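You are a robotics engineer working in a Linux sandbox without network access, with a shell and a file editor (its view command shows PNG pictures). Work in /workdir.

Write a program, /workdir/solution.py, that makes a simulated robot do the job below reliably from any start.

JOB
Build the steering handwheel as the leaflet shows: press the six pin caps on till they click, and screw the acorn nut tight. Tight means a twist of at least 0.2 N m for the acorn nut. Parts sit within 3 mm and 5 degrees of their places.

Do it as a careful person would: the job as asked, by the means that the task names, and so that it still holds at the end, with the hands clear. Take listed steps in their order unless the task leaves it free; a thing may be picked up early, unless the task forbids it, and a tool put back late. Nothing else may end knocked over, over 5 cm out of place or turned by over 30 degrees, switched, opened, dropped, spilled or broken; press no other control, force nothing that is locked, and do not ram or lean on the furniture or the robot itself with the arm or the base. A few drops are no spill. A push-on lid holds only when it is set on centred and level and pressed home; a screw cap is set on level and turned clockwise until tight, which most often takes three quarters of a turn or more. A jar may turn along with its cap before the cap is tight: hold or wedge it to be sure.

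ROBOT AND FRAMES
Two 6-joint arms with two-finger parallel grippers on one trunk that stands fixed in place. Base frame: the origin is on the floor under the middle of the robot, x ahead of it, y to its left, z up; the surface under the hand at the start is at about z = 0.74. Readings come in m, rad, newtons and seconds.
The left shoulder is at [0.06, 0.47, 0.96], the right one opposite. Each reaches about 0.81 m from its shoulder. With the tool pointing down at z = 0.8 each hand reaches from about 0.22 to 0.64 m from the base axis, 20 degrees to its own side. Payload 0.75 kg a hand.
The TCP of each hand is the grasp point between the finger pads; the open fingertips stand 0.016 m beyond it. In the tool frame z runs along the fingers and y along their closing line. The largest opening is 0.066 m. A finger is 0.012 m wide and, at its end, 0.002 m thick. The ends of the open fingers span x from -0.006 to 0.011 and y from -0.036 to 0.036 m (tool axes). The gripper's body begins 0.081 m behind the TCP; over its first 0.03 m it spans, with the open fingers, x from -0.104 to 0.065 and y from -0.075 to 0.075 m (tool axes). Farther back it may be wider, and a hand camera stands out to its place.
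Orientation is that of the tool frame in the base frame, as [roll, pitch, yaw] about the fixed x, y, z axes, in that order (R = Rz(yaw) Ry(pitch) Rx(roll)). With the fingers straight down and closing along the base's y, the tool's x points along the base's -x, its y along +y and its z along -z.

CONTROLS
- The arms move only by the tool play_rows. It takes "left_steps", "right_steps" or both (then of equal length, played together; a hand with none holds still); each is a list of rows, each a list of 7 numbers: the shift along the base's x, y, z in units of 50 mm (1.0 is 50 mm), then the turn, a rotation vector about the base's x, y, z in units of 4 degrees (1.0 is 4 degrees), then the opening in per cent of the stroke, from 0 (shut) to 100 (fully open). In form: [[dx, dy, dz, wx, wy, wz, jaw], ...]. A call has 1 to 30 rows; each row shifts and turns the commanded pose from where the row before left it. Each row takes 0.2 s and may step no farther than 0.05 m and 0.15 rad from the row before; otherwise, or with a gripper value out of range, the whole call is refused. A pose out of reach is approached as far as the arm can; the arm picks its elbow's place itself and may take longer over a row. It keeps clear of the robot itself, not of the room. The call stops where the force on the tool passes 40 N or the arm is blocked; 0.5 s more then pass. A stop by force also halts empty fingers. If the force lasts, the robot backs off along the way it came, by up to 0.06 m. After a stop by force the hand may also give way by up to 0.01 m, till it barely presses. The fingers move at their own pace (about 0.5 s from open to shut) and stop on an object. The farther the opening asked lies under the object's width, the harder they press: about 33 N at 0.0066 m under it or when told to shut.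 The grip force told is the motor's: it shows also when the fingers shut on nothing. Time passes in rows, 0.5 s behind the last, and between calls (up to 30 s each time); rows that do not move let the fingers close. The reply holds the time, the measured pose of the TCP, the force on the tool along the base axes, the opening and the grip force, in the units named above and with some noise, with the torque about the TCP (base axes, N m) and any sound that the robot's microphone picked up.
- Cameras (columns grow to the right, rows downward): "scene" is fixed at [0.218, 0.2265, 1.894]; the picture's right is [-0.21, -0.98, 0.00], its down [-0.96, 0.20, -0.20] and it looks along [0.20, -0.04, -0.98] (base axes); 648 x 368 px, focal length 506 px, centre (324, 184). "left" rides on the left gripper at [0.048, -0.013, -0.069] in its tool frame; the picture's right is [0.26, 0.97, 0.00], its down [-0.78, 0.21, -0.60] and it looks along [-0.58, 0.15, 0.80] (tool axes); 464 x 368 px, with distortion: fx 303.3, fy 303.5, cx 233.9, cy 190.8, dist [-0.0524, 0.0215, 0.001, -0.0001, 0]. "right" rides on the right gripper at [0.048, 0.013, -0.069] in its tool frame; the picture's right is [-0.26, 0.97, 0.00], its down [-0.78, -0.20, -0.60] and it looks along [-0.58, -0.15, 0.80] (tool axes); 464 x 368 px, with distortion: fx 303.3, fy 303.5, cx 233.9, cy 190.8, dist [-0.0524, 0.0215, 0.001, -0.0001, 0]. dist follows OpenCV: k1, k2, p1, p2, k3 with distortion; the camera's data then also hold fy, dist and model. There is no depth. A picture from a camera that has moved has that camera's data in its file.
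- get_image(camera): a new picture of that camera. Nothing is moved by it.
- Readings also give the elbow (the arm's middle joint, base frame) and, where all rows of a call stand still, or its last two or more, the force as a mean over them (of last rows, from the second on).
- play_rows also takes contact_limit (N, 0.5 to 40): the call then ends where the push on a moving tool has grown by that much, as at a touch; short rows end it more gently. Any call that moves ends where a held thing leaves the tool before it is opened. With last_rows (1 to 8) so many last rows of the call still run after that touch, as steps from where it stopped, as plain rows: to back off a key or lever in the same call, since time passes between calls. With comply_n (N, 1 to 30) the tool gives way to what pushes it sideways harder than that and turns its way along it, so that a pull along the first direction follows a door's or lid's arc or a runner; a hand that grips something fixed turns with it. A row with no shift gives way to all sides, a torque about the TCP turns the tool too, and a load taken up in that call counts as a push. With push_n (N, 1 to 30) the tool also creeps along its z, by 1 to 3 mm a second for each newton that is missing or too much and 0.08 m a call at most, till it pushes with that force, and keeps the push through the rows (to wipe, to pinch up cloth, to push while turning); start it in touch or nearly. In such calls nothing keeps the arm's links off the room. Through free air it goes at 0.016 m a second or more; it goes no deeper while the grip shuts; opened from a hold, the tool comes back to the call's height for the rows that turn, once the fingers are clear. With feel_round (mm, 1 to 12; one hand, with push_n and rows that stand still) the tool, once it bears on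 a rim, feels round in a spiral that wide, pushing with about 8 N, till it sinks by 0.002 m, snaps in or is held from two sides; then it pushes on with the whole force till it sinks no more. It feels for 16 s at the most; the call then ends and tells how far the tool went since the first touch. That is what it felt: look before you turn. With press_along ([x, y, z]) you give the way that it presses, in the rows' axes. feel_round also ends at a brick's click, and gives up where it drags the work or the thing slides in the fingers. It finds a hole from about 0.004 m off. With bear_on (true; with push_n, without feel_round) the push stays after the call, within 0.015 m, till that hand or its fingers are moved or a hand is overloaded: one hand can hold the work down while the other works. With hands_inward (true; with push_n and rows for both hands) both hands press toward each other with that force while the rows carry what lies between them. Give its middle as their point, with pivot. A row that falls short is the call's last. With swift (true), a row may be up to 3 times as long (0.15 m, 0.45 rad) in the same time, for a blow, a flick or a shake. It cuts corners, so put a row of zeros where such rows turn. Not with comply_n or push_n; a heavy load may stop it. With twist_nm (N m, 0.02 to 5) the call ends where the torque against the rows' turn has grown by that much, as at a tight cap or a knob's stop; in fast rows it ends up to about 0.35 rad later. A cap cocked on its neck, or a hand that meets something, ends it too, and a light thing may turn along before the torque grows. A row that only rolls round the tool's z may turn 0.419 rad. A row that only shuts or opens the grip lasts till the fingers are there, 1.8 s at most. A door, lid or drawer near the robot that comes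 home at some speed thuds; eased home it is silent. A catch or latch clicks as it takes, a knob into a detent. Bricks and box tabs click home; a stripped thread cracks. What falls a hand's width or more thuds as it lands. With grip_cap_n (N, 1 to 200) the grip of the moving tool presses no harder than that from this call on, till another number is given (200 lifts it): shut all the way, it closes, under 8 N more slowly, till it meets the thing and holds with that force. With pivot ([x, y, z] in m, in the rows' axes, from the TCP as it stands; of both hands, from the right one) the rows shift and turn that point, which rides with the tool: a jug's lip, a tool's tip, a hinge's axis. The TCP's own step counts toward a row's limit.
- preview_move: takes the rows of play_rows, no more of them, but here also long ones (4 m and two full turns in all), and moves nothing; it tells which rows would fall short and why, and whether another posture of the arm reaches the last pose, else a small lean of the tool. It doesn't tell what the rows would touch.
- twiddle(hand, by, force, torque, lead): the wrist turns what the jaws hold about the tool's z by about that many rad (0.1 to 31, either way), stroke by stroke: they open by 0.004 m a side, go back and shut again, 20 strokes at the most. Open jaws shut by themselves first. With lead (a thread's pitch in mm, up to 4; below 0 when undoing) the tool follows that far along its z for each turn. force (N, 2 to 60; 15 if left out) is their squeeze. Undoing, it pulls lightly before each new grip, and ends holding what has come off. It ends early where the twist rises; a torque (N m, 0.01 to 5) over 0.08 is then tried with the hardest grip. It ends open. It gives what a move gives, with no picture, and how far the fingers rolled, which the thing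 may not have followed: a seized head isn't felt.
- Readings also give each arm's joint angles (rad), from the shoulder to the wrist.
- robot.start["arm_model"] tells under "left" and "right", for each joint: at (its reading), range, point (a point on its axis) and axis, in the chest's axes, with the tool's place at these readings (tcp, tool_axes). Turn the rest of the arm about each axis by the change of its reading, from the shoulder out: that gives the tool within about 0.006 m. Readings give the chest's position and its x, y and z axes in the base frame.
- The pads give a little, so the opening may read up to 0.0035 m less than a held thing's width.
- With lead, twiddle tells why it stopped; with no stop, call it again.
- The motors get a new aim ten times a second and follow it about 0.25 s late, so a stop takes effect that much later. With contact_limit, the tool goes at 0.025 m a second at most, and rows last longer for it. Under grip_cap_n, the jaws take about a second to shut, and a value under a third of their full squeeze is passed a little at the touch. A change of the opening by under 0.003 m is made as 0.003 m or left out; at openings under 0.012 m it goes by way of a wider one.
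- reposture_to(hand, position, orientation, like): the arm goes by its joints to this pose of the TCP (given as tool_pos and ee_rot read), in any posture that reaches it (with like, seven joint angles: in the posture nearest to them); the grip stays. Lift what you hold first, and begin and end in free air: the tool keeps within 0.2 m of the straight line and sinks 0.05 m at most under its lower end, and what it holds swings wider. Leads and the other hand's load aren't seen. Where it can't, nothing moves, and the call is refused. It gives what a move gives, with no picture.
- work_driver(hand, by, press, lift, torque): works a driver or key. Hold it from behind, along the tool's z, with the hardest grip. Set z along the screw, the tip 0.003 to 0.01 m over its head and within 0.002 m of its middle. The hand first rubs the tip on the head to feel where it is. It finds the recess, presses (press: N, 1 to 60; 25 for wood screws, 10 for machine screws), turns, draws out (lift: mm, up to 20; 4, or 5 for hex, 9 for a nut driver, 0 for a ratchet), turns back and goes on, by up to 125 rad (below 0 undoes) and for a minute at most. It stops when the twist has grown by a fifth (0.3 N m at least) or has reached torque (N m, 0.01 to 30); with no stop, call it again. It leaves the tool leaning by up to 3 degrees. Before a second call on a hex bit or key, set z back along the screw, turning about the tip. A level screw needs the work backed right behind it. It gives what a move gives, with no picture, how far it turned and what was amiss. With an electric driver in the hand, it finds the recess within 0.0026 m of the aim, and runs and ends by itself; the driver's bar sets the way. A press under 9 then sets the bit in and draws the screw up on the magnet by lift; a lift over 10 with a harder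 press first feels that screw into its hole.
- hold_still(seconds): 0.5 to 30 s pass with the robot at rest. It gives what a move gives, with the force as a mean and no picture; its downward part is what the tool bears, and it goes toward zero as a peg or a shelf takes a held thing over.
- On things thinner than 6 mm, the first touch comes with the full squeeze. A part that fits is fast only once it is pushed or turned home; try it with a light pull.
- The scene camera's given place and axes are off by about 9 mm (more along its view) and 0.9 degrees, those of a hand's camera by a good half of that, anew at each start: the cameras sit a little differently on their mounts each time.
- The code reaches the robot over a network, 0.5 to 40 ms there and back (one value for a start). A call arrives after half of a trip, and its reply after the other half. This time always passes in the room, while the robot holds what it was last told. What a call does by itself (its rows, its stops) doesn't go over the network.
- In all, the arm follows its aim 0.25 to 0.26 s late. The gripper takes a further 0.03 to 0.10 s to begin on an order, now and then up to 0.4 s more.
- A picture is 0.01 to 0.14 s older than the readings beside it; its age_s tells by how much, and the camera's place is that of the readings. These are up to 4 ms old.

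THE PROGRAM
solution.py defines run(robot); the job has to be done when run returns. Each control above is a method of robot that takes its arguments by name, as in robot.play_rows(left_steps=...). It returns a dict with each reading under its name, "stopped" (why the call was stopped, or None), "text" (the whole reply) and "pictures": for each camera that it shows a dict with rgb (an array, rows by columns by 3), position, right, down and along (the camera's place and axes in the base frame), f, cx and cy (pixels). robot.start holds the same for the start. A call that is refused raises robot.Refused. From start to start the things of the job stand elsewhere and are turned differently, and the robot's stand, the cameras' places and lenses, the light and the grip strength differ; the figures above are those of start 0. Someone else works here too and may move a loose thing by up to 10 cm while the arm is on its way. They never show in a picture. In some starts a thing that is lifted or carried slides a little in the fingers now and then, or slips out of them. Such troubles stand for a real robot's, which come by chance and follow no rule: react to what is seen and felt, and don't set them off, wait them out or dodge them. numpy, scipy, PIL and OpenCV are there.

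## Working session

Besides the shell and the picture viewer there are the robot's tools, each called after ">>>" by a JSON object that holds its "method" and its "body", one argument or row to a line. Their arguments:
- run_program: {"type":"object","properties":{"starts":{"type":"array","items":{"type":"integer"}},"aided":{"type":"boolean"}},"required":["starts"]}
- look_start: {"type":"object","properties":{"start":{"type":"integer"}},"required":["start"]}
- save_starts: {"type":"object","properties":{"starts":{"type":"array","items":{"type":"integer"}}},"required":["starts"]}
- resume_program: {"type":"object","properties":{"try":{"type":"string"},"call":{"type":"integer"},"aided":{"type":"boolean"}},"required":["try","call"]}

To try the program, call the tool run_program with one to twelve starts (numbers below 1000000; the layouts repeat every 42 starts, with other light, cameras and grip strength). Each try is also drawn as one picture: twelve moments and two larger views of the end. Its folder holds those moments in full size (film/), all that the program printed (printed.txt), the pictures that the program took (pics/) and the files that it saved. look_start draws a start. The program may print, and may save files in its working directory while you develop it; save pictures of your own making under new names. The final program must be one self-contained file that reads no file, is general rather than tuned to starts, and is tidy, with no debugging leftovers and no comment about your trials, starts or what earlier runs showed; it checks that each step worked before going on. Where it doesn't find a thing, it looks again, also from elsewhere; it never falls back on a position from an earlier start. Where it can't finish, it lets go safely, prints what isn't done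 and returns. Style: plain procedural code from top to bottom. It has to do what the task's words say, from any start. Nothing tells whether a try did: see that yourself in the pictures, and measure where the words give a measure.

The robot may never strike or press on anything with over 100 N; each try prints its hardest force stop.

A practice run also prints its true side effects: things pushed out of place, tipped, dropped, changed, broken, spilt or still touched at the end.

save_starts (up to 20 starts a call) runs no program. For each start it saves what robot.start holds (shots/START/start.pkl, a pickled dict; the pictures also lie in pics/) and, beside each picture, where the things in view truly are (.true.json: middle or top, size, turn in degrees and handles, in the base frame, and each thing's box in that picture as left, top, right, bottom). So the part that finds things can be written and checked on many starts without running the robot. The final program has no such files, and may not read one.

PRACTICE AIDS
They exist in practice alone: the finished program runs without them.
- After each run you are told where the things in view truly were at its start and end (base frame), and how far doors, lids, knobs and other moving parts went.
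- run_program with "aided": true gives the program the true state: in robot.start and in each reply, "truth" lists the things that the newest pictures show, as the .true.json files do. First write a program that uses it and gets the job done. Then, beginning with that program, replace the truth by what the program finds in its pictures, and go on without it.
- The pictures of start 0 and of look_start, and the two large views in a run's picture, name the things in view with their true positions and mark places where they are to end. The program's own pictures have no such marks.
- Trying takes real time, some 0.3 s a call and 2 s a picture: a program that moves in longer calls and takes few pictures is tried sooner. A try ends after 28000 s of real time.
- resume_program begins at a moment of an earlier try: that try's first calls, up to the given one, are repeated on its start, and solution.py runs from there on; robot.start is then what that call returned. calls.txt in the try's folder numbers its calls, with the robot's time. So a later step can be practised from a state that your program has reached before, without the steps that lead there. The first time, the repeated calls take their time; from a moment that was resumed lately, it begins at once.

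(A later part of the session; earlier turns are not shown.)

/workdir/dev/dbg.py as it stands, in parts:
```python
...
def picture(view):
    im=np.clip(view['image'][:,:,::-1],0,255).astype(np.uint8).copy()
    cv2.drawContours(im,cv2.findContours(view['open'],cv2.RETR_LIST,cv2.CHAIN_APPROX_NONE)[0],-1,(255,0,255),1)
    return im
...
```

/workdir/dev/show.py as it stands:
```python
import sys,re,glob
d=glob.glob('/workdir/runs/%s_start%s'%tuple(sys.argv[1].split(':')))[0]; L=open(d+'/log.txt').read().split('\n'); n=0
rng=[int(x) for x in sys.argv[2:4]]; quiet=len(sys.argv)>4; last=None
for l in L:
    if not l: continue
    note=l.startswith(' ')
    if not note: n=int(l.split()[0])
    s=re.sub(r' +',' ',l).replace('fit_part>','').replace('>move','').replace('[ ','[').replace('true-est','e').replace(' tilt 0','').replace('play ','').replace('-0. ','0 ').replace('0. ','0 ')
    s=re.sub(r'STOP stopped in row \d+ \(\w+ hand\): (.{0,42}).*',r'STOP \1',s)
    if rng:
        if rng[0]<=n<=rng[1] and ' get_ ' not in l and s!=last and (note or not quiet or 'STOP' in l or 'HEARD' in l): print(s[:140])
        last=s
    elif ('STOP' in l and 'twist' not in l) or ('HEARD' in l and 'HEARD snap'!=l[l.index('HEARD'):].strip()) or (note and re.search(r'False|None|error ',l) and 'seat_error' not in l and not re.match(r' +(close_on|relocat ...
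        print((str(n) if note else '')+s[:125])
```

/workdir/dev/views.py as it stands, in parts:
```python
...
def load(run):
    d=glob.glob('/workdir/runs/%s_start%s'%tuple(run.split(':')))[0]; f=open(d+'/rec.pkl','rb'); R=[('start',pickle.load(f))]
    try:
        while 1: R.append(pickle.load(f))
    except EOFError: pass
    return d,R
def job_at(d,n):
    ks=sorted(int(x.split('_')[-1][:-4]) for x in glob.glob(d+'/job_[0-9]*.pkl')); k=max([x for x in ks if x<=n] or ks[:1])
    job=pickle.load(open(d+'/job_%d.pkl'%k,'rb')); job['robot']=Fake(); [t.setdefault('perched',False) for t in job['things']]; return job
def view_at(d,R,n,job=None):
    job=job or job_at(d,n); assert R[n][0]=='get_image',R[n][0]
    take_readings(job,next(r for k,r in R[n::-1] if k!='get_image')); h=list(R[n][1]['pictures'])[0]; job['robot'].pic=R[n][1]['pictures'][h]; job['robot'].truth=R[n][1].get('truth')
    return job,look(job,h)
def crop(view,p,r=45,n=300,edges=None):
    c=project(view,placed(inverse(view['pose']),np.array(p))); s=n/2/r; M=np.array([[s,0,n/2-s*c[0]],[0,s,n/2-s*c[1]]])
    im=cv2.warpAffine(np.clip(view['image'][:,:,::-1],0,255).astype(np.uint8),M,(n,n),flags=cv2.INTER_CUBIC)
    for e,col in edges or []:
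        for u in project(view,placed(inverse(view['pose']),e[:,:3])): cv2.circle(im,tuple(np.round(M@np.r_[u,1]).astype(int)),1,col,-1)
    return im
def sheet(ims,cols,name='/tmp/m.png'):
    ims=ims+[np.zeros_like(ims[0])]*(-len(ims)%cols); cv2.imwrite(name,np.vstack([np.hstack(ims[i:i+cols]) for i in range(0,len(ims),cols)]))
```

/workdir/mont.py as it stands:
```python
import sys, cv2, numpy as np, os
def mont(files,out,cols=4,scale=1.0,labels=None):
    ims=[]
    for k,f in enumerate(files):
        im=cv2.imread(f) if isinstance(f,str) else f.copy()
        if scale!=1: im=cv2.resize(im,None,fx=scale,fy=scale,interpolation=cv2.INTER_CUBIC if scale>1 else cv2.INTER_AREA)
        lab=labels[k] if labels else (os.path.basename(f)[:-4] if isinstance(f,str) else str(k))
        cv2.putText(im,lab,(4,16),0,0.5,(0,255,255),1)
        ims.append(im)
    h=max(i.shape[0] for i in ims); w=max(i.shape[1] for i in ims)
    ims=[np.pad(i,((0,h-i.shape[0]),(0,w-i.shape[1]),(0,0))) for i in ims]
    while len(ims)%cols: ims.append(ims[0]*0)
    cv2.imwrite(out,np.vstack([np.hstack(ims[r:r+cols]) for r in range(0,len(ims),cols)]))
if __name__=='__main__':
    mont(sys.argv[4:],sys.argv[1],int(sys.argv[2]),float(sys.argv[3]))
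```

```bash
cd /workdir/dev; python show.py 041:85 138 200 | cut -c1-150 | head -90; cat t84.py; cat dbg.py | head -120
```

```text
138 203s r relocate>put_down>let_go p[474 -497 820] F[0 0 -2] w29.0
139 204s r relocate>put_down>set_jaw p[475 -497 823] F[0 1 -1] w65.9
 track cap True #375 q0.99 n79 d[-0.2 -0.1 0.1 0 0 0 ] e [7 2 0] yaw -0
 relocate True
141 205s r close_on>travel p[475 -498 831] F[0 0 -2] w65.9
142 210s r close_on>travel p[308 66 835] F[-1 0 0] w65.9
143 210s r close_on>travel p[302 68 822] F[0 0 0] w65.9
 track nut False #376 q0.00 n0 d[0 0 0 0 0 0.] e [14 -72 0] yaw 2
 close_on False
145 212s r pick>let_go>set_jaw p[301 68 820] F[0 0 1] w65.9
146 213s r pick>let_go p[297 64 879] F[0 0 -2] w65.9
 pick nut right False cost 0.4 lean 10
 relocate True
147 217s r search>scan>look_at>park>travel p[315 -420 1014] F[2 0 1] w65.9
148 220s l search>scan>look_at>travel p[277 115 937] F[2 -2 0] w65.9
150 221s l search>scan>look_at>travel p[314 119 934] F[-2 2 0] w65.9
152 224s l search>scan>look_at>park>travel p[305 412 1008] F[2 -1 0] w65.9
153 226s r search>scan>look_at>travel p[311 -126 924] F[-2 -2 0] w65.9
155 231s r confirm>look_at>travel p[308 -21 845] F[-1 -2 0] w65.9
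157 237s r confirm>look_at>travel p[347 -10 838] F[3 5 -1] w65.9
 confirm nut True q0.79 e [5 -1 0] yaw 1
 search True
159 244s r close_on>travel p[326 1 832] F[3 2 0] w65.9
160 245s r close_on>travel p[323 -1 824] F[-2 -4 0] w65.9
 track nut True #436 q0.88 n93 d[-0.1 -0.4 0.3 0 0 1.2] e [5 0 0] yaw 0
162 246s r close_on p[326 3 790] F[1 1 2] w39.9
 track nut True #437 q0.89 n102 d[-0.2 -0.2 0.1 0 0 -0.4] e [5 -1 0] yaw 1
164 247s r close_on p[324 2 778] F[1 2 1] w39.9
165 248s r descend p[322 1 769] F[0 1 2] w39.9
166 249s r descend p[322 -1 761] F[-1 -2 1] w39.9
167 250s r descend p[322 0 759] F[-1 -3 1] w39.9
 descend [-1.5 -1.6 -1. -0.1] F1
168 251s r close_on>set_jaw p[322 0 758] F[-2 -3 2] w25.2
 close_on True
169 252s r pick p[323 3 779] F[0 1 -3] w25.2
 pick nut right True cost 0.3 lean 0
170 253s r relocate>put_down>carry>travel p[323 3 838] F[0 0 -2] w25.2
171 256s r relocate>put_down>carry>travel p[427 -379 813] F[1 1 -1] w0.0 STOP the held thing left the tool; the commande
172 257s r relocate>put_down>let_go>set_jaw p[427 -379 813] F[0 0 0] w14.1
173 259s r relocate>put_down>let_go p[426 -381 876] F[1 0 -2] w14.1
174 260s r relocate>put_down>set_jaw p[427 -381 877] F[0 0 -2] w65.9
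 track nut True #438 q0.53 n41 d[-4.3 0.5 -0.2 0 0 -0.4] e [24 62 0] yaw -17 tilt 90
 relocate True
 make_room True
 best_stroke right share 1.00 of [-110 -39. 0 0 0 0.]
176 266s r close_on>travel p[416 -170 828] F[-2 -2 0] w65.9
 track_wheel True #439 q0.90 n299 d[0.3 0.3 0.1 0 -0.1 -0.2] e [5 1 0] yaw 1
178 267s r close_on p[416 -163 799] F[1 1 2] w47.0
 track_wheel True #440 q0.92 n237 d[-0.4 0.6 -0.1 0 -0.1 0.3] e [5 1 0] yaw 0
180 268s r close_on p[415 -165 785] F[0 1 1] w47.0
181 269s r descend p[415 -166 776] F[-1 1 0] w47.0
182 269s r descend p[414 -167 771] F[0 -1 1] w47.0
183 270s r descend p[413 -167 766] F[-3 -2 2] w47.0
 descend [-2.3 -2.6 -1. -0.3] F2
184 272s r close_on>set_jaw p[414 -166 766] F[-4 -3 3] w32.3
 close_on True
185 275s r shift_wheel>drag_wheel p[301 -208 770] F[3 2 -8] w32.5
186 275s r shift_wheel>drag_wheel p[301 -208 770] F[1 0 -10] w32.3
187 277s r shift_wheel>let_go>set_jaw p[304 -205 776] F[1 -1 -2] w46.4
188 278s r shift_wheel>let_go p[308 -202 845] F[1 0 -1] w46.4
189 280s r shift_wheel>set_jaw p[308 -202 846] F[1 0 -2] w65.9
 track_wheel True #441 q0.93 n507 d[-4.4 -7. 0.4 0 0 2. ] e [5 0 0] yaw 0
 shift_wheel True
191 284s r calibrate_arms>study_frame>look_from_afar>look_at>travel p[416 -128 984] F[-3 -3 -2] w65.9
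193 289s r calibrate_arms>study_frame>travel p[445 -291 883] F[0 1 1] w65.9
195 292s r calibrate_arms>study_frame>travel p[346 -229 965] F[4 2 0] w65.9
197 298s r calibrate_arms>study_frame>travel p[367 -10 870] F[-3 -5 0] w65.9
199 304s r calibrate_arms>study_frame>look_from_afar>look_at>park>travel p[314 -418 1010] F[2 1 0] w65.9
200 307s l calibrate_arms>study_frame>look_from_afar>look_at>travel p[298 -14 967] F[0 -2 -1] w65.9
from views import *
run=sys.argv[1]; P=np.array([float(sys.argv[2]),float(sys.argv[3]),.753])
d,R=load(run); fs=sorted(glob.glob(d+'/job_[0-9]*.pkl'))
job=pickle.load(open(d+'/job_end.pkl','rb')); job['robot']=Fake(); ims=[]
job['things']=[t for t in job['things'] if t['kind']!='nut' and t['seat'] is None and np.linalg.norm(t['pose'][:2,3]-P[:2])>.03]; job['frame']['pose']=job['places'][0]; job['last seen']=None
for n,(k,r) in enumerate(R[:int(sys.argv[4])]):
    if k!='get_image' or 'scene' in r['pictures']: continue
    job,v=view_at(d,R,n,job)
    if not in_sight(v,P[None],[])[0] or n<45: continue
    gs=[g for g in blob_guesses(v,patch(v),'nut') if np.linalg.norm(g[:2,3]-P[:2])<.02]
    t={'kind':'nut','pose':gs[0] if gs else level(*P[:2],TABLE),'seat':None,'fallen':0,'perched':False}
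    t['pose'],m=fit_lying(job,v,t,.004,20*DEG); so=stands_out(job,v,t)
    txt='%d g%d m%.2f s%.2f'%(n,len(gs),m,so); print(txt,(t['pose'][:2,3]-P[:2])*1e3)
    e=placed_edges(t['pose'],visible_edges(v,[t])); im=crop(v,P,40,230,[(e,(0,255,0))][:0]); cv2.putText(im,txt,(2,222),0,.5,(0,255,255)); ims.append(im)
sheet(ims[:24],6)
"""debug helpers"""
import sys; sys.path[:0]=['/workdir/dev','/workdir']
import lib, pickle, numpy as np, cv2
from lib import *
from mont import mont
np.set_printoptions(suppress=True,linewidth=200,precision=2)
def mm(v): return np.r_[np.array(v[:3])*1e3,np.degrees(v[3:])]
def overlay(view,group,others=(),zoom=True,n=368):
    e=visible_edges(view,group,others); uv=project(view,placed(inverse(view['pose'])@group[0]['pose'],e[:,:3]))
    im=np.clip(view['image'][:,:,::-1],0,255).astype(np.uint8); M=np.eye(3)[:2]; size=im.shape[1::-1]
    if zoom and len(uv):
        lo,hi=uv.min(0),uv.max(0); c=(lo+hi)/2; r=min(max((hi-lo).max()*.6,25),230); s=n/2/r
        M=np.array([[s,0,n/2-s*c[0]],[0,s,n/2-s*c[1]]]); size=(n,n)
    im=cv2.warpAffine(im,M,size,flags=cv2.INTER_CUBIC)
    for u in uv: cv2.circle(im,tuple(np.round(M@np.r_[u,1]).astype(int)),0 if M[0,0]<1.5 else 1,(0,255,0),-1)
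    return im
def picture(view):
    im=np.clip(view['image'][:,:,::-1],0,255).astype(np.uint8).copy()
    cv2.drawContours(im,cv2.findContours(view['open'],cv2.RETR_LIST,cv2.CHAIN_APPROX_NONE)[0],-1,(255,0,255),1)
    return im
class Fake:
    def get_image(s,camera): return {'pictures':{camera:s.pic}}
def truth_pose(t):
    yaw=np.radians(t['yaw']); T=level(*t['centre'][:2],t['foot_top_z'][0],yaw)
    return T@level(0.0077) if t['name']=='wheel spoke' else T
def save(job,name):
    pickle.dump({k:v for k,v in job.items() if k!='robot'},open(name,'wb'))
def restore(robot,name):
    job=pickle.load(open(name,'rb')); job['robot']=robot; take_readings(job,robot.start); return job
def truth(job,cam='scene'):
    return job['robot'].get_image(camera=cam)['truth']
def say(job,h,goal,tag=''):
    r=job['reply']; print(tag,'err',mm(gap(tool_pose(job[h]),goal)),'F',r.get(h+'_mean force',r[h+'_ft_force']),'w',r[h+'_width'],r['stopped'] or '',r.get('sound',''))
KIND={'wheel spoke':'spoke','pin cap':'cap','acorn nut':'nut','hub plate':'plate','face ring':'ring'}
def cheat(job,tr):
    job['frame']={'kind':'frame','pose':job['places'][-1].copy()}
    job['things']=[{'kind':KIND[t['name']],'pose':truth_pose(t),'seat':None,'fallen':0,'perched':False} for t in tr if t['name'] in KIND]
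FITS=[]; VIEWS=[]; KEEP=[]
def spy():
    f0=lib.fit_edges; f1=lib.fit
    def fe(view,expected,edges,spread):
        r=f0(view,expected,edges,spread)
        if sys._getframe(1).f_code.co_name!="fit": note(view,expected,edges,r,sys._getframe(1).f_code.co_name)
        return r
    def ff(view,group,spread,others=()):
        r=f1(view,group,spread,others)
        if sys._getframe(2).f_code.co_name=="spot_parts": return r
        sh=r['pose']@inverse(group[0]['pose'])
        note(view,group[0]['pose'],visible_edges(view,[{**t,'pose':sh@t['pose']} for t in group],others),r,sys._getframe(1).f_code.co_name+' '+group[0]['kind']); return r
    def note(view,expected,e,r,name):
        uv=project(view,placed(inverse(view['pose'])@r['pose'],e[:,:3])); im=np.clip(view['image'][:,:,::-1],0,255).astype(np.uint8).copy()
        ok=refine(view,inverse(view['pose'])@r['pose'],e,np.full(6,1e-7),np.zeros(6),(2,))[2] if len(e) else []
        for u,k in zip(uv,ok): cv2.circle(im,tuple(np.round(u).astype(int)),0,(0,255,0) if k else (255,0,255),-1)
        VIEWS.append((name,view,expected,e,r)) if KEEP else 0
        d=mm(untwist(inverse(expected)@r['pose']))
        cv2.putText(im,'%d %s %s q%.2f n%d'%(len(FITS),name,view['hand'][0],r['share'],r['matched']),(3,348),0,.45,(0,255,255)); cv2.putText(im,' '.join('%.1f'%x for x in d),(3,364),0,.45,(0,255,255))
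        import os; os.makedirs('fits',exist_ok=True); cv2.imwrite('fits/%03d.png'%len(FITS),im); FITS.append((name,r['share'],r['matched'],d))
    lib.fit_edges=fe; lib.fit=ff; lib.SPY=True
import os, time as _time
class Logged:
    """wraps the robot: log.txt with one line a call, replies kept for replay"""
    def __init__(s,robot): s.r=robot; s.start=robot.start; s.Refused=robot.Refused; s.n=0; s.f=open('log.txt','w'); s.rec=open('rec.pkl','wb'); pickle.dump(robot.start,s.rec); s.truth=robot.start.get('truth')
    def note(s,*a): print('    ',*a,file=s.f,flush=True)
    def __getattr__(s,name):
        def call(**k):
            st=[]; f=sys._getframe(1)
            while f and f.f_code.co_filename.endswith('lib.py') or f and f.f_code.co_name in('run',) : st.append(f.f_code.co_name); f=f.f_back
            st='>'.join(x for x in st[::-1] if x not in('run','play','look','<genexpr>','<listcomp>'))
            r=getattr(s.r,name)(**k); s.n+=1; pickle.dump((name,r),s.rec); s.rec.flush(); s.truth=r.get('truth') or s.truth
            h=k.get('hand') or k.get('camera') or ('left' if 'left_steps' in k else 'right'); line='%d %.0fs %s %s %s'%(s.n,r.get('time',0),name[:4],h[0],st)
            if name!='get_image':
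                line+=' p%s F%s w%.1f'%(np.round(np.array(r[h+'_tool_pos'])*1e3).astype(int),np.round(r[h+'_ft_force']).astype(int),r[h+'_width']*1e3)
                extra=[l for l in r['text'].split('\n') if not l.startswith(('left_','right_','time','chest'))]
                if r['stopped']: line+=' STOP '+str(r['stopped'])[:150]
                if r.get('heard'): line+=' HEARD '+str(r['heard'])
                if name!='play_rows' or 'push_n' in k: line+=' | '+' / '.join(extra)[:400]
            print(line,file=s.f,flush=True); return r
        return call
class Replay:
    class Refused(Exception): pass
    def __init__(s,folder):
        s.f=open(folder+'/rec.pkl','rb'); s.start=pickle.load(s.f); s.n=0; s.truth=s.start.get('truth'); s.hook=None
    def note(s,*a): pass
    def __getattr__(s,name):
        def call(**k):
            n,r=pickle.load(s.f); s.n+=1; s.truth=r.get('truth') or s.truth
            assert n==name,(s.n,n,name)
            if s.hook: s.hook(s.n)
            return r
        return call
def draw(job,s=330):
    im=np.full((int(.7*s),int(1.5*s),3),235,np.uint8); P=lambda p:(int((.75-p[1])*s),int((.85-p[0])*s))
    def discs(d,c,t=1):
        for x in d: cv2.circle(im,P(x),int(x[2]*s),c,t)
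    if 'edges' in job: n,r,l=job['edges']; cv2.rectangle(im,P((n,r)),P((1,l)),(90,90,90))
    cv2.polylines(im,[np.array([P(p) for p in zip(job['back'],ACROSS)])],False,(200,0,200))
    for h in HANDS: discs([np.r_[job[h]['shoulder'][:2],HANDY]],(200,200,120))
    if 'stations' in job: discs(wheel_room(job,2)[[0,5,-1]],(0,160,0))
    for t in everything(job): discs(footprint(t),(0,0,255) if 'stations' in job and t.get('seat',0) is None and (blocking(job,t) or remote(job,t)) else (0,0,0),1 if t['kind'] in('frame','ring','nut') else -1)
    return im
def true_of(job,thing):
    tr=[t for t in job['robot'].truth or [] if KIND.get(t['name'],t['name'].split()[-1])==thing['kind']]
    c=placed(thing['pose'],np.array([-.0077*(thing['kind']=='spoke'),0,BOUNDS[thing['kind']][2]/2]))
    if not tr: return 'no truth'
    t=min(tr,key=lambda t:np.linalg.norm(np.array(t['centre'])-c)); per={'spoke':360,'cap':1e-9,'plate':1e-9}.get(thing['kind'],60)
    return 'true-est %s yaw %.0f tilt %s'%(np.round((np.array(t['centre'])-c)*1e3).astype(int),wrapped(t['yaw']-np.degrees(yaw_of(thing['pose'])),per),t['tilt'])
def trace():
    import functools
    def wrap(name,after):
        f=getattr(lib,name)
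        def g(job,*a,**k):
            r=f(job,*a,**k)
            try: s=after(job,r,*a,**k)
            except Exception as e: s='trace error %r'%e
            job['robot'].note(name,s); return r
        setattr(lib,name,g)
    last=lambda:'#%d q%.2f n%d d%s'%(len(FITS)-1,*FITS[-1][1:3],FITS[-1][3].round(1)) if FITS else ''
    wrap('track',lambda job,r,v,t,*a:'%s %s %s %s'%(t['kind'],r,last(),true_of(job,t)))
    wrap('track_wheel',lambda job,r,*a:'%s %s %s'%(r,last(),true_of(job,job['frame'])))
    wrap('track_held',lambda job,r,v,h,*a:'%s %s %s'%(r,last(),true_of(job,job[h]['held'])))
```

```bash
cd /workdir/dev; cat views.py; python show.py 041:85 894 920 | cut -c1-130; cat src/40_vision.py
```

```text
"""rebuilds the views of a run from rec.pkl with a saved job's calibration"""
from dbg import *
import glob
def load(run):
    d=glob.glob('/workdir/runs/%s_start%s'%tuple(run.split(':')))[0]; f=open(d+'/rec.pkl','rb'); R=[('start',pickle.load(f))]
    try:
        while 1: R.append(pickle.load(f))
    except EOFError: pass
    return d,R
def job_at(d,n):
    ks=sorted(int(x.split('_')[-1][:-4]) for x in glob.glob(d+'/job_[0-9]*.pkl')); k=max([x for x in ks if x<=n] or ks[:1])
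    job=pickle.load(open(d+'/job_%d.pkl'%k,'rb')); job['robot']=Fake(); [t.setdefault('perched',False) for t in job['things']]; return job
def view_at(d,R,n,job=None):
    job=job or job_at(d,n); assert R[n][0]=='get_image',R[n][0]
    take_readings(job,next(r for k,r in R[n::-1] if k!='get_image')); h=list(R[n][1]['pictures'])[0]; job['robot'].pic=R[n][1]['pictures'][h]; job['robot'].truth=R[n][1].get('truth')
    return job,look(job,h)
def crop(view,p,r=45,n=300,edges=None):
    c=project(view,placed(inverse(view['pose']),np.array(p))); s=n/2/r; M=np.array([[s,0,n/2-s*c[0]],[0,s,n/2-s*c[1]]])
    im=cv2.warpAffine(np.clip(view['image'][:,:,::-1],0,255).astype(np.uint8),M,(n,n),flags=cv2.INTER_CUBIC)
    for e,col in edges or []:
        for u in project(view,placed(inverse(view['pose']),e[:,:3])): cv2.circle(im,tuple(np.round(M@np.r_[u,1]).astype(int)),1,col,-1)
    return im
def sheet(ims,cols,name='/tmp/m.png'):
    ims=ims+[np.zeros_like(ims[0])]*(-len(ims)%cols); cv2.imwrite(name,np.vstack([np.hstack(ims[i:i+cols]) for i in range(0,len(ims),cols)]))
894 1032s r pick>let_go p[423 -370 887] F[0 0 -2] w65.9
 pick nut right False cost 0.3 lean 0
 fit_part nut False
 MARK 894 nut [0]
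895 1033s r search>scan>look_at>travel p[369 -390 940] F[2 0 -1] w65.9
897 1034s r search>scan>look_at>travel p[415 -394 930] F[-2 0 0] w65.9
899 1035s r search>scan>look_at>travel p[306 -397 942] F[2 1 0] w65.9
901 1041s r confirm>look_at>travel p[409 -318 835] F[-3 -1 0] w65.9
 confirm nut False q0.42 e [6 -7 0] yaw -1 tilt 90
903 1046s r search>scan>look_at>travel p[429 -258 933] F[-2 -1 0] w65.9
905 1047s r search>scan>look_at>travel p[313 -262 945] F[2 2 0] w65.9
907 1050s r search>scan>look_at>travel p[414 -525 928] F[-2 0 -1] w65.9
909 1055s r confirm>look_at>travel p[405 -319 844] F[-2 -2 0] w65.9
911 1062s r confirm>look_at>travel p[451 -323 848] F[1 1 0] w65.9
913 1069s r confirm>look_at>travel p[422 -281 840] F[1 0 -2] w65.9
 confirm nut False q0.51 e [12 -6 0] yaw -4 tilt 90
915 1076s r confirm>look_at>travel p[596 -546 864] F[-2 1 0] w65.9
 confirm nut False q0.49 e [-282 258 0] yaw -24 tilt 90
917 1082s r confirm>look_at>travel p[585 -355 847] F[-2 0 1] w65.9
 confirm nut False q0.49 e [-287 12 0] yaw 17 tilt 90
919 1086s r search>scan>look_at>travel p[308 -518 949] F[2 0 -1] w65.9


# ---------------------------------------------------------------- fitting outlines to pictures

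# Turns red, green and blue into brightness and two strengthened colour differences.
VIVID = np.array([[0.3, 1.5, 0], [0.4, -1.5, 1.5], [0.3, 0, -1.5]], np.float32)


def camera_pose(picture):
    return pose(nearest_rotation([picture["right"], picture["down"], picture["along"]]), picture["position"])


def project(view, points):
    """The pixels of points given in the camera's frame."""
    lens = view["lens"]
    return points[..., :2] / np.maximum(points[..., 2:], 0.003) * lens[[0, 1], [0, 1]] + lens[:2, 2]


def look(job, hand):
    """Takes a picture with a hand's camera and returns it as a view."""
    arm, picture = job[hand], job["robot"].get_image(camera=hand)["pictures"][hand]
    lens = np.array([[picture["f"], 0, picture["cx"]], [0, picture.get("fy", picture["f"]), picture["cy"]], [0, 0, 1]])
    rgb = cv2.undistort(picture["rgb"], lens, np.array(picture.get("dist", np.zeros(5)), float))
    # Both readings are a little noisy; their mean tells where the robot takes the camera to sit.
    arm["pictures"] += 1
    given = inverse(forward(arm, arm["angles"])[0]) @ camera_pose(picture)
    arm["given_mount"] = displaced(arm["given_mount"], gap(given, arm["given_mount"]) / arm["pictures"])
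    angles = joint_angles(arm, camera_pose(picture) @ inverse(arm["given_mount"]), arm["angles"])
    view = {"hand": hand, "lens": lens, "angles": (angles + arm["angles"]) / 2, "width": arm["width"],
            "image": cv2.GaussianBlur(rgb.astype(np.float32), (0, 0), 0.7)}
    return located(job, view)


def beyond(corners, depth):
    """The corners of a convex body, cut off where it comes too near for the camera to show it."""
    near, far = corners[corners[:, 2] < depth], corners[corners[:, 2] >= depth]
    return np.vstack([far] + [a + (b - a) * (depth - a[2]) / (b[2] - a[2]) for a in near for b in far])


def located(job, view):
    """Gives a view its camera's pose and the mask of what the fingers leave open."""
    arm = job[view["hand"]]
    view["tool"] = forward(arm, view["angles"] + arm["bias"])[0]
    view["pose"] = view["tool"] @ arm["mount"]
    hidden = np.zeros(view["image"].shape[:2], np.uint8)
    for corners in both_fingers(FINGER_BLADE, view["width"]) + both_fingers(FINGER_ROOT, view["width"]):
        pixels = project(view, beyond(placed(inverse(arm["mount"]), corners), 0.018))
        if len(pixels):
            cv2.fillConvexPoly(hidden, cv2.convexHull(np.round(pixels).astype(np.int32)), 1)
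    hidden[[0, -1]], hidden[:, [0, -1]] = 1, 1
    view["open"] = 1 - cv2.dilate(hidden, np.ones((7, 7)))
    return view


def sample(image, pixels, mode=cv2.INTER_LINEAR):
    """The image at a two-dimensional array of pixels; zero outside it."""
    pixels = np.clip(pixels, -10, 2000).astype(np.float32)
    return cv2.remap(image, pixels[..., 0], pixels[..., 1], mode)


def in_sight(view, points, things):
    """Which points of the room the view shows, not hidden by the fingers or these things."""
    seen = placed(inverse(view["pose"]), points)
    shown = (seen[:, 2] > 0.02) & (sample(view["open"], project(view, seen)[None], cv2.INTER_NEAREST)[0] > 0)
    rays = view["pose"][:3, 3] - points[shown]
    steps = np.r_[np.arange(0.001, 0.012, 0.001), np.arange(0.012, 0.11, 0.0025)]
    trail = points[shown, None] + steps[:, None] * (rays / np.linalg.norm(rays, axis=1)[:, None])[:, None]
    shown[shown] = ~within(things, trail).any(1)
    return shown


def visible_edges(view, group, others=()):
    """The edges that the view shows of a group of things, in the frame of its first."""
    eye = view["pose"][:3, 3]
    edges = np.vstack([placed_edges(body_pose(thing), outline(thing["kind"], placed(inverse(body_pose(thing)), eye)))
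                       for thing in group])
    edges = edges[in_sight(view, edges[:, :3], list(group) + list(others))]
    return placed_edges(inverse(group[0]["pose"]), edges)


def edge_pixels(view, seen, edges):
    """The pixels of edge points and the normals there, for a pose in the camera's frame."""
    pixels = project(view, placed(seen, edges[:, :3]))
    along = project(view, placed(seen, edges[:, :3] + 1e-4 * edges[:, 3:6])) - pixels
    return pixels, np.c_[-along[:, 1], along[:, 0]] / (np.linalg.norm(along, axis=1)[:, None] + 1e-12)


def find_edges(view, pixels, normals, shades, reach):
    """How far along each normal the likeliest edge lies, and its contrast."""
    offsets = np.arange(-reach - 1, reach + 1.01, 0.5)
    across = pixels[:, None] + offsets[:, None] * normals[:, None]
    sideways = 1.5 * np.c_[-normals[:, 1], normals[:, 0]][:, None]
    profile = sum(sample(view["image"], across + k * sideways) for k in (-1, 0, 1)) / 3
    change = profile[:, 2:] - profile[:, :-2]
    contrast = np.linalg.norm(change, axis=2)
    crests = (contrast[:, 1:-1] >= contrast[:, :-2]) & (contrast[:, 1:-1] > contrast[:, 2:])
    crests &= change[:, 1:-1, 1] * shades[:, None] >= 0
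    crests &= sample(view["open"], across[:, 2:-2], cv2.INTER_NEAREST) > 0
    score = crests * np.sqrt(contrast[:, 1:-1]) * np.exp(-(offsets[2:-2] / reach) ** 2)
    rows, best = np.arange(len(pixels)), score.argmax(1) + 1
    before, peak, after = (contrast[rows, best + k] for k in (-1, 0, 1))
    offset = offsets[best + 1] + 0.25 * (before - after) / np.minimum(before - 2 * peak + after, -1e-6)
    return offset, np.where(score.max(1) > 0, peak, 0)


def refine(view, seen, edges, spread, step, ranges):
    """Moves edges onto the picture's, from a step off the expected pose and held to it by spread.

    Returns the step, what the picture tells of it, and how far each point misses, with 1 for a near miss.
    """
    for reach in ranges:
        pixels, normals = edge_pixels(view, seen @ twist(step), edges)
        offset, contrast = find_edges(view, pixels, normals, edges[:, 6], reach)
        wanted = (pixels * normals).sum(1) + offset
        for _ in range(3):
            current = seen @ twist(step)
            points = placed(current, edges[:, :3])
            error = (project(view, points) * normals).sum(1) - wanted
            pull = normals * view["lens"][0, 0] / points[:, 2:]
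            pull = np.c_[pull, -(pull * points[:, :2]).sum(1) / points[:, 2]] @ current[:3, :3]
            jacobian = np.c_[pull, np.cross(edges[:, :3], pull)]
            weight = np.clip(contrast / 15 - 0.2, 0, 1) / (1 + (error / (0.25 * reach)) ** 2) ** 2
            weight /= (0.35 * reach) ** 2
            information = jacobian.T @ (jacobian * weight[:, None])
            step = step - np.linalg.solve(information + np.diag(spread ** -2),
                                          jacobian.T @ (weight * error) + step / spread ** 2)
    return step, information, np.where(contrast > 4, np.abs(error) / np.maximum(0.8, 0.12 / points[:, 2]), np.inf)


def outcome(expected, edges, step=np.zeros(6), information=np.zeros((6, 6)), misses=np.inf):
    """A fitted pose, with the number and share of matched points. Stripes are too often dull to count."""
    matched = np.broadcast_to(misses < 1.5, len(edges))[edges[:, 6] == 0]
    return {"pose": expected @ twist(step), "information": information,
            "matched": int(matched.sum()), "share": matched.sum() / max(len(matched), 1)}


def edge_directions(view, blur):
    """The way that the picture's edges run, as doubled angles, about as long for faint as for strong ones."""
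    if blur not in view:
        soft = cv2.GaussianBlur(view["image"], (0, 0), blur) @ VIVID
        right, down = (cv2.Sobel(soft, cv2.CV_32F, *order) for order in ((1, 0), (0, 1)))
        doubled = np.dstack([(right ** 2 - down ** 2).sum(2), 2 * (right * down).sum(2)])
        strength = np.linalg.norm(doubled, axis=2, keepdims=True)
        view[blur] = doubled / (strength + 30) ** 0.85 * view["open"][..., None]
    return view[blur]


def likely_steps(view, seen, edges, spread, count):
    """A few unlike steps off the expected pose that lay the edges along edges of the picture."""
    edges, chance = edges[::len(edges) // 120 + 1], np.random.default_rng(0)
    steps = np.zeros((1, 6))
    for scale, blur in ((1.1, 2.0), (0.25, 1.0)):
        steps = np.vstack([steps, np.resize(steps, (1200, 6)) + chance.normal(size=(1200, 6)) * spread * scale])
        turns = Rotation.from_rotvec(steps[:, 3:]).as_matrix().transpose(0, 2, 1)
        pixels, ahead = (project(view, placed(seen, points @ turns + steps[:, None, :3]))
                         for points in (edges[:, :3], edges[:, :3] + 1e-4 * edges[:, 3:6]))
        doubled = heading(2 * bearing((ahead - pixels).T)).T
        score = -(sample(edge_directions(view, blur), pixels) * doubled).sum(2).mean(1)
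        best = []
        for _ in range(count):
            best.append(score.argmax())
            score[np.linalg.norm(pixels - pixels[best[-1]], axis=2).mean(1) < 3] = -np.inf
        steps = steps[best]
    return list(steps)


def fit_edges(view, expected, edges, spread):
    """Fits edges, given in the frame of an expected pose, which may be off by spread along its axes."""
    if len(edges) < 12:
        return outcome(expected, edges)
    seen, spread = inverse(view["pose"]) @ expected, np.maximum(spread, 1e-6)
    starts = [np.zeros(6)] + likely_steps(view, seen, edges, spread, 4)
    schedules = [(5, 4, 3, 2, 2)] + [(12, 10, 8, 6, 5, 4, 3, 2, 2)] * int(spread.max() > 0.02)
    results = [refine(view, seen, edges, spread, step, ranges) for step in starts for ranges in schedules]
    return outcome(expected, edges, *max(results, key=lambda r: np.sum(r[2] < 1) - np.sum((r[0] / spread) ** 2) / 2))


def fit(view, group, spread, others=()):
    """Fits a rigid group of things, then again with the edges that show at the pose found."""
    expected, spread = group[0]["pose"], np.maximum(spread, 1e-6)
    rough = fit_edges(view, expected, visible_edges(view, group, others), spread)
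    shift, step = rough["pose"] @ inverse(expected), untwist(inverse(expected) @ rough["pose"])
    edges = visible_edges(view, [{**thing, "pose": shift @ thing["pose"]} for thing in group], others)
    if min(len(edges), rough["matched"]) < 12:
        return outcome(expected, edges, step)
    return outcome(expected, edges, *refine(view, inverse(view["pose"]) @ expected, edges, spread, step, (4, 3, 2, 2)))
```

```bash
cd /workdir/dev; cat > t87.py <<'EOF'
from views import *
d,R=load('041:85'); ims=[]
for n in (175,902,910,912,914):
    job=job_at(d,n if n>300 else 300); job,v=view_at(d,R,n,job); P=[.439-.007,-.315,.753]
    tr=[t for t in R[n][1]['truth'] if t['name']=='acorn nut']; print(n,tr)
    ims.append(cv2.resize(picture(v),(380,300))); ims.append(np.pad(crop(v,P,55,300),((0,0),(0,80),(0,0))))
for n in (977,979,981,983,985):
    if R[n][0]=='get_image':
        job,v=view_at(d,R,n); ims.append(cv2.resize(picture(v),(380,300)))
sheet(ims,4)
EOF
python t87.py
```

```text
175 [{'name': 'acorn nut', 'centre': [0.439, -0.315, 0.753], 'size': [0.026, 0.03, 0.026], 'yaw': -128.0, 'tilt': 90, 'foot_top_z': [0.74, 0.766]}]
902 [{'name': 'acorn nut', 'centre': [0.439, -0.315, 0.753], 'size': [0.026, 0.03, 0.026], 'yaw': -128.0, 'tilt': 90, 'foot_top_z': [0.74, 0.766]}]
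910 [{'name': 'acorn nut', 'centre': [0.439, -0.315, 0.753], 'size': [0.026, 0.03, 0.026], 'yaw': -128.0, 'tilt': 90, 'foot_top_z': [0.74, 0.766]}]
912 [{'name': 'acorn nut', 'centre': [0.439, -0.315, 0.753], 'size': [0.026, 0.03, 0.026], 'yaw': -128.0, 'tilt': 90, 'foot_top_z': [0.74, 0.766]}]
914 [{'name': 'acorn nut', 'centre': [0.439, -0.315, 0.753], 'size': [0.026, 0.03, 0.026], 'yaw': -128.0, 'tilt': 90, 'foot_top_z': [0.74, 0.766]}]
```

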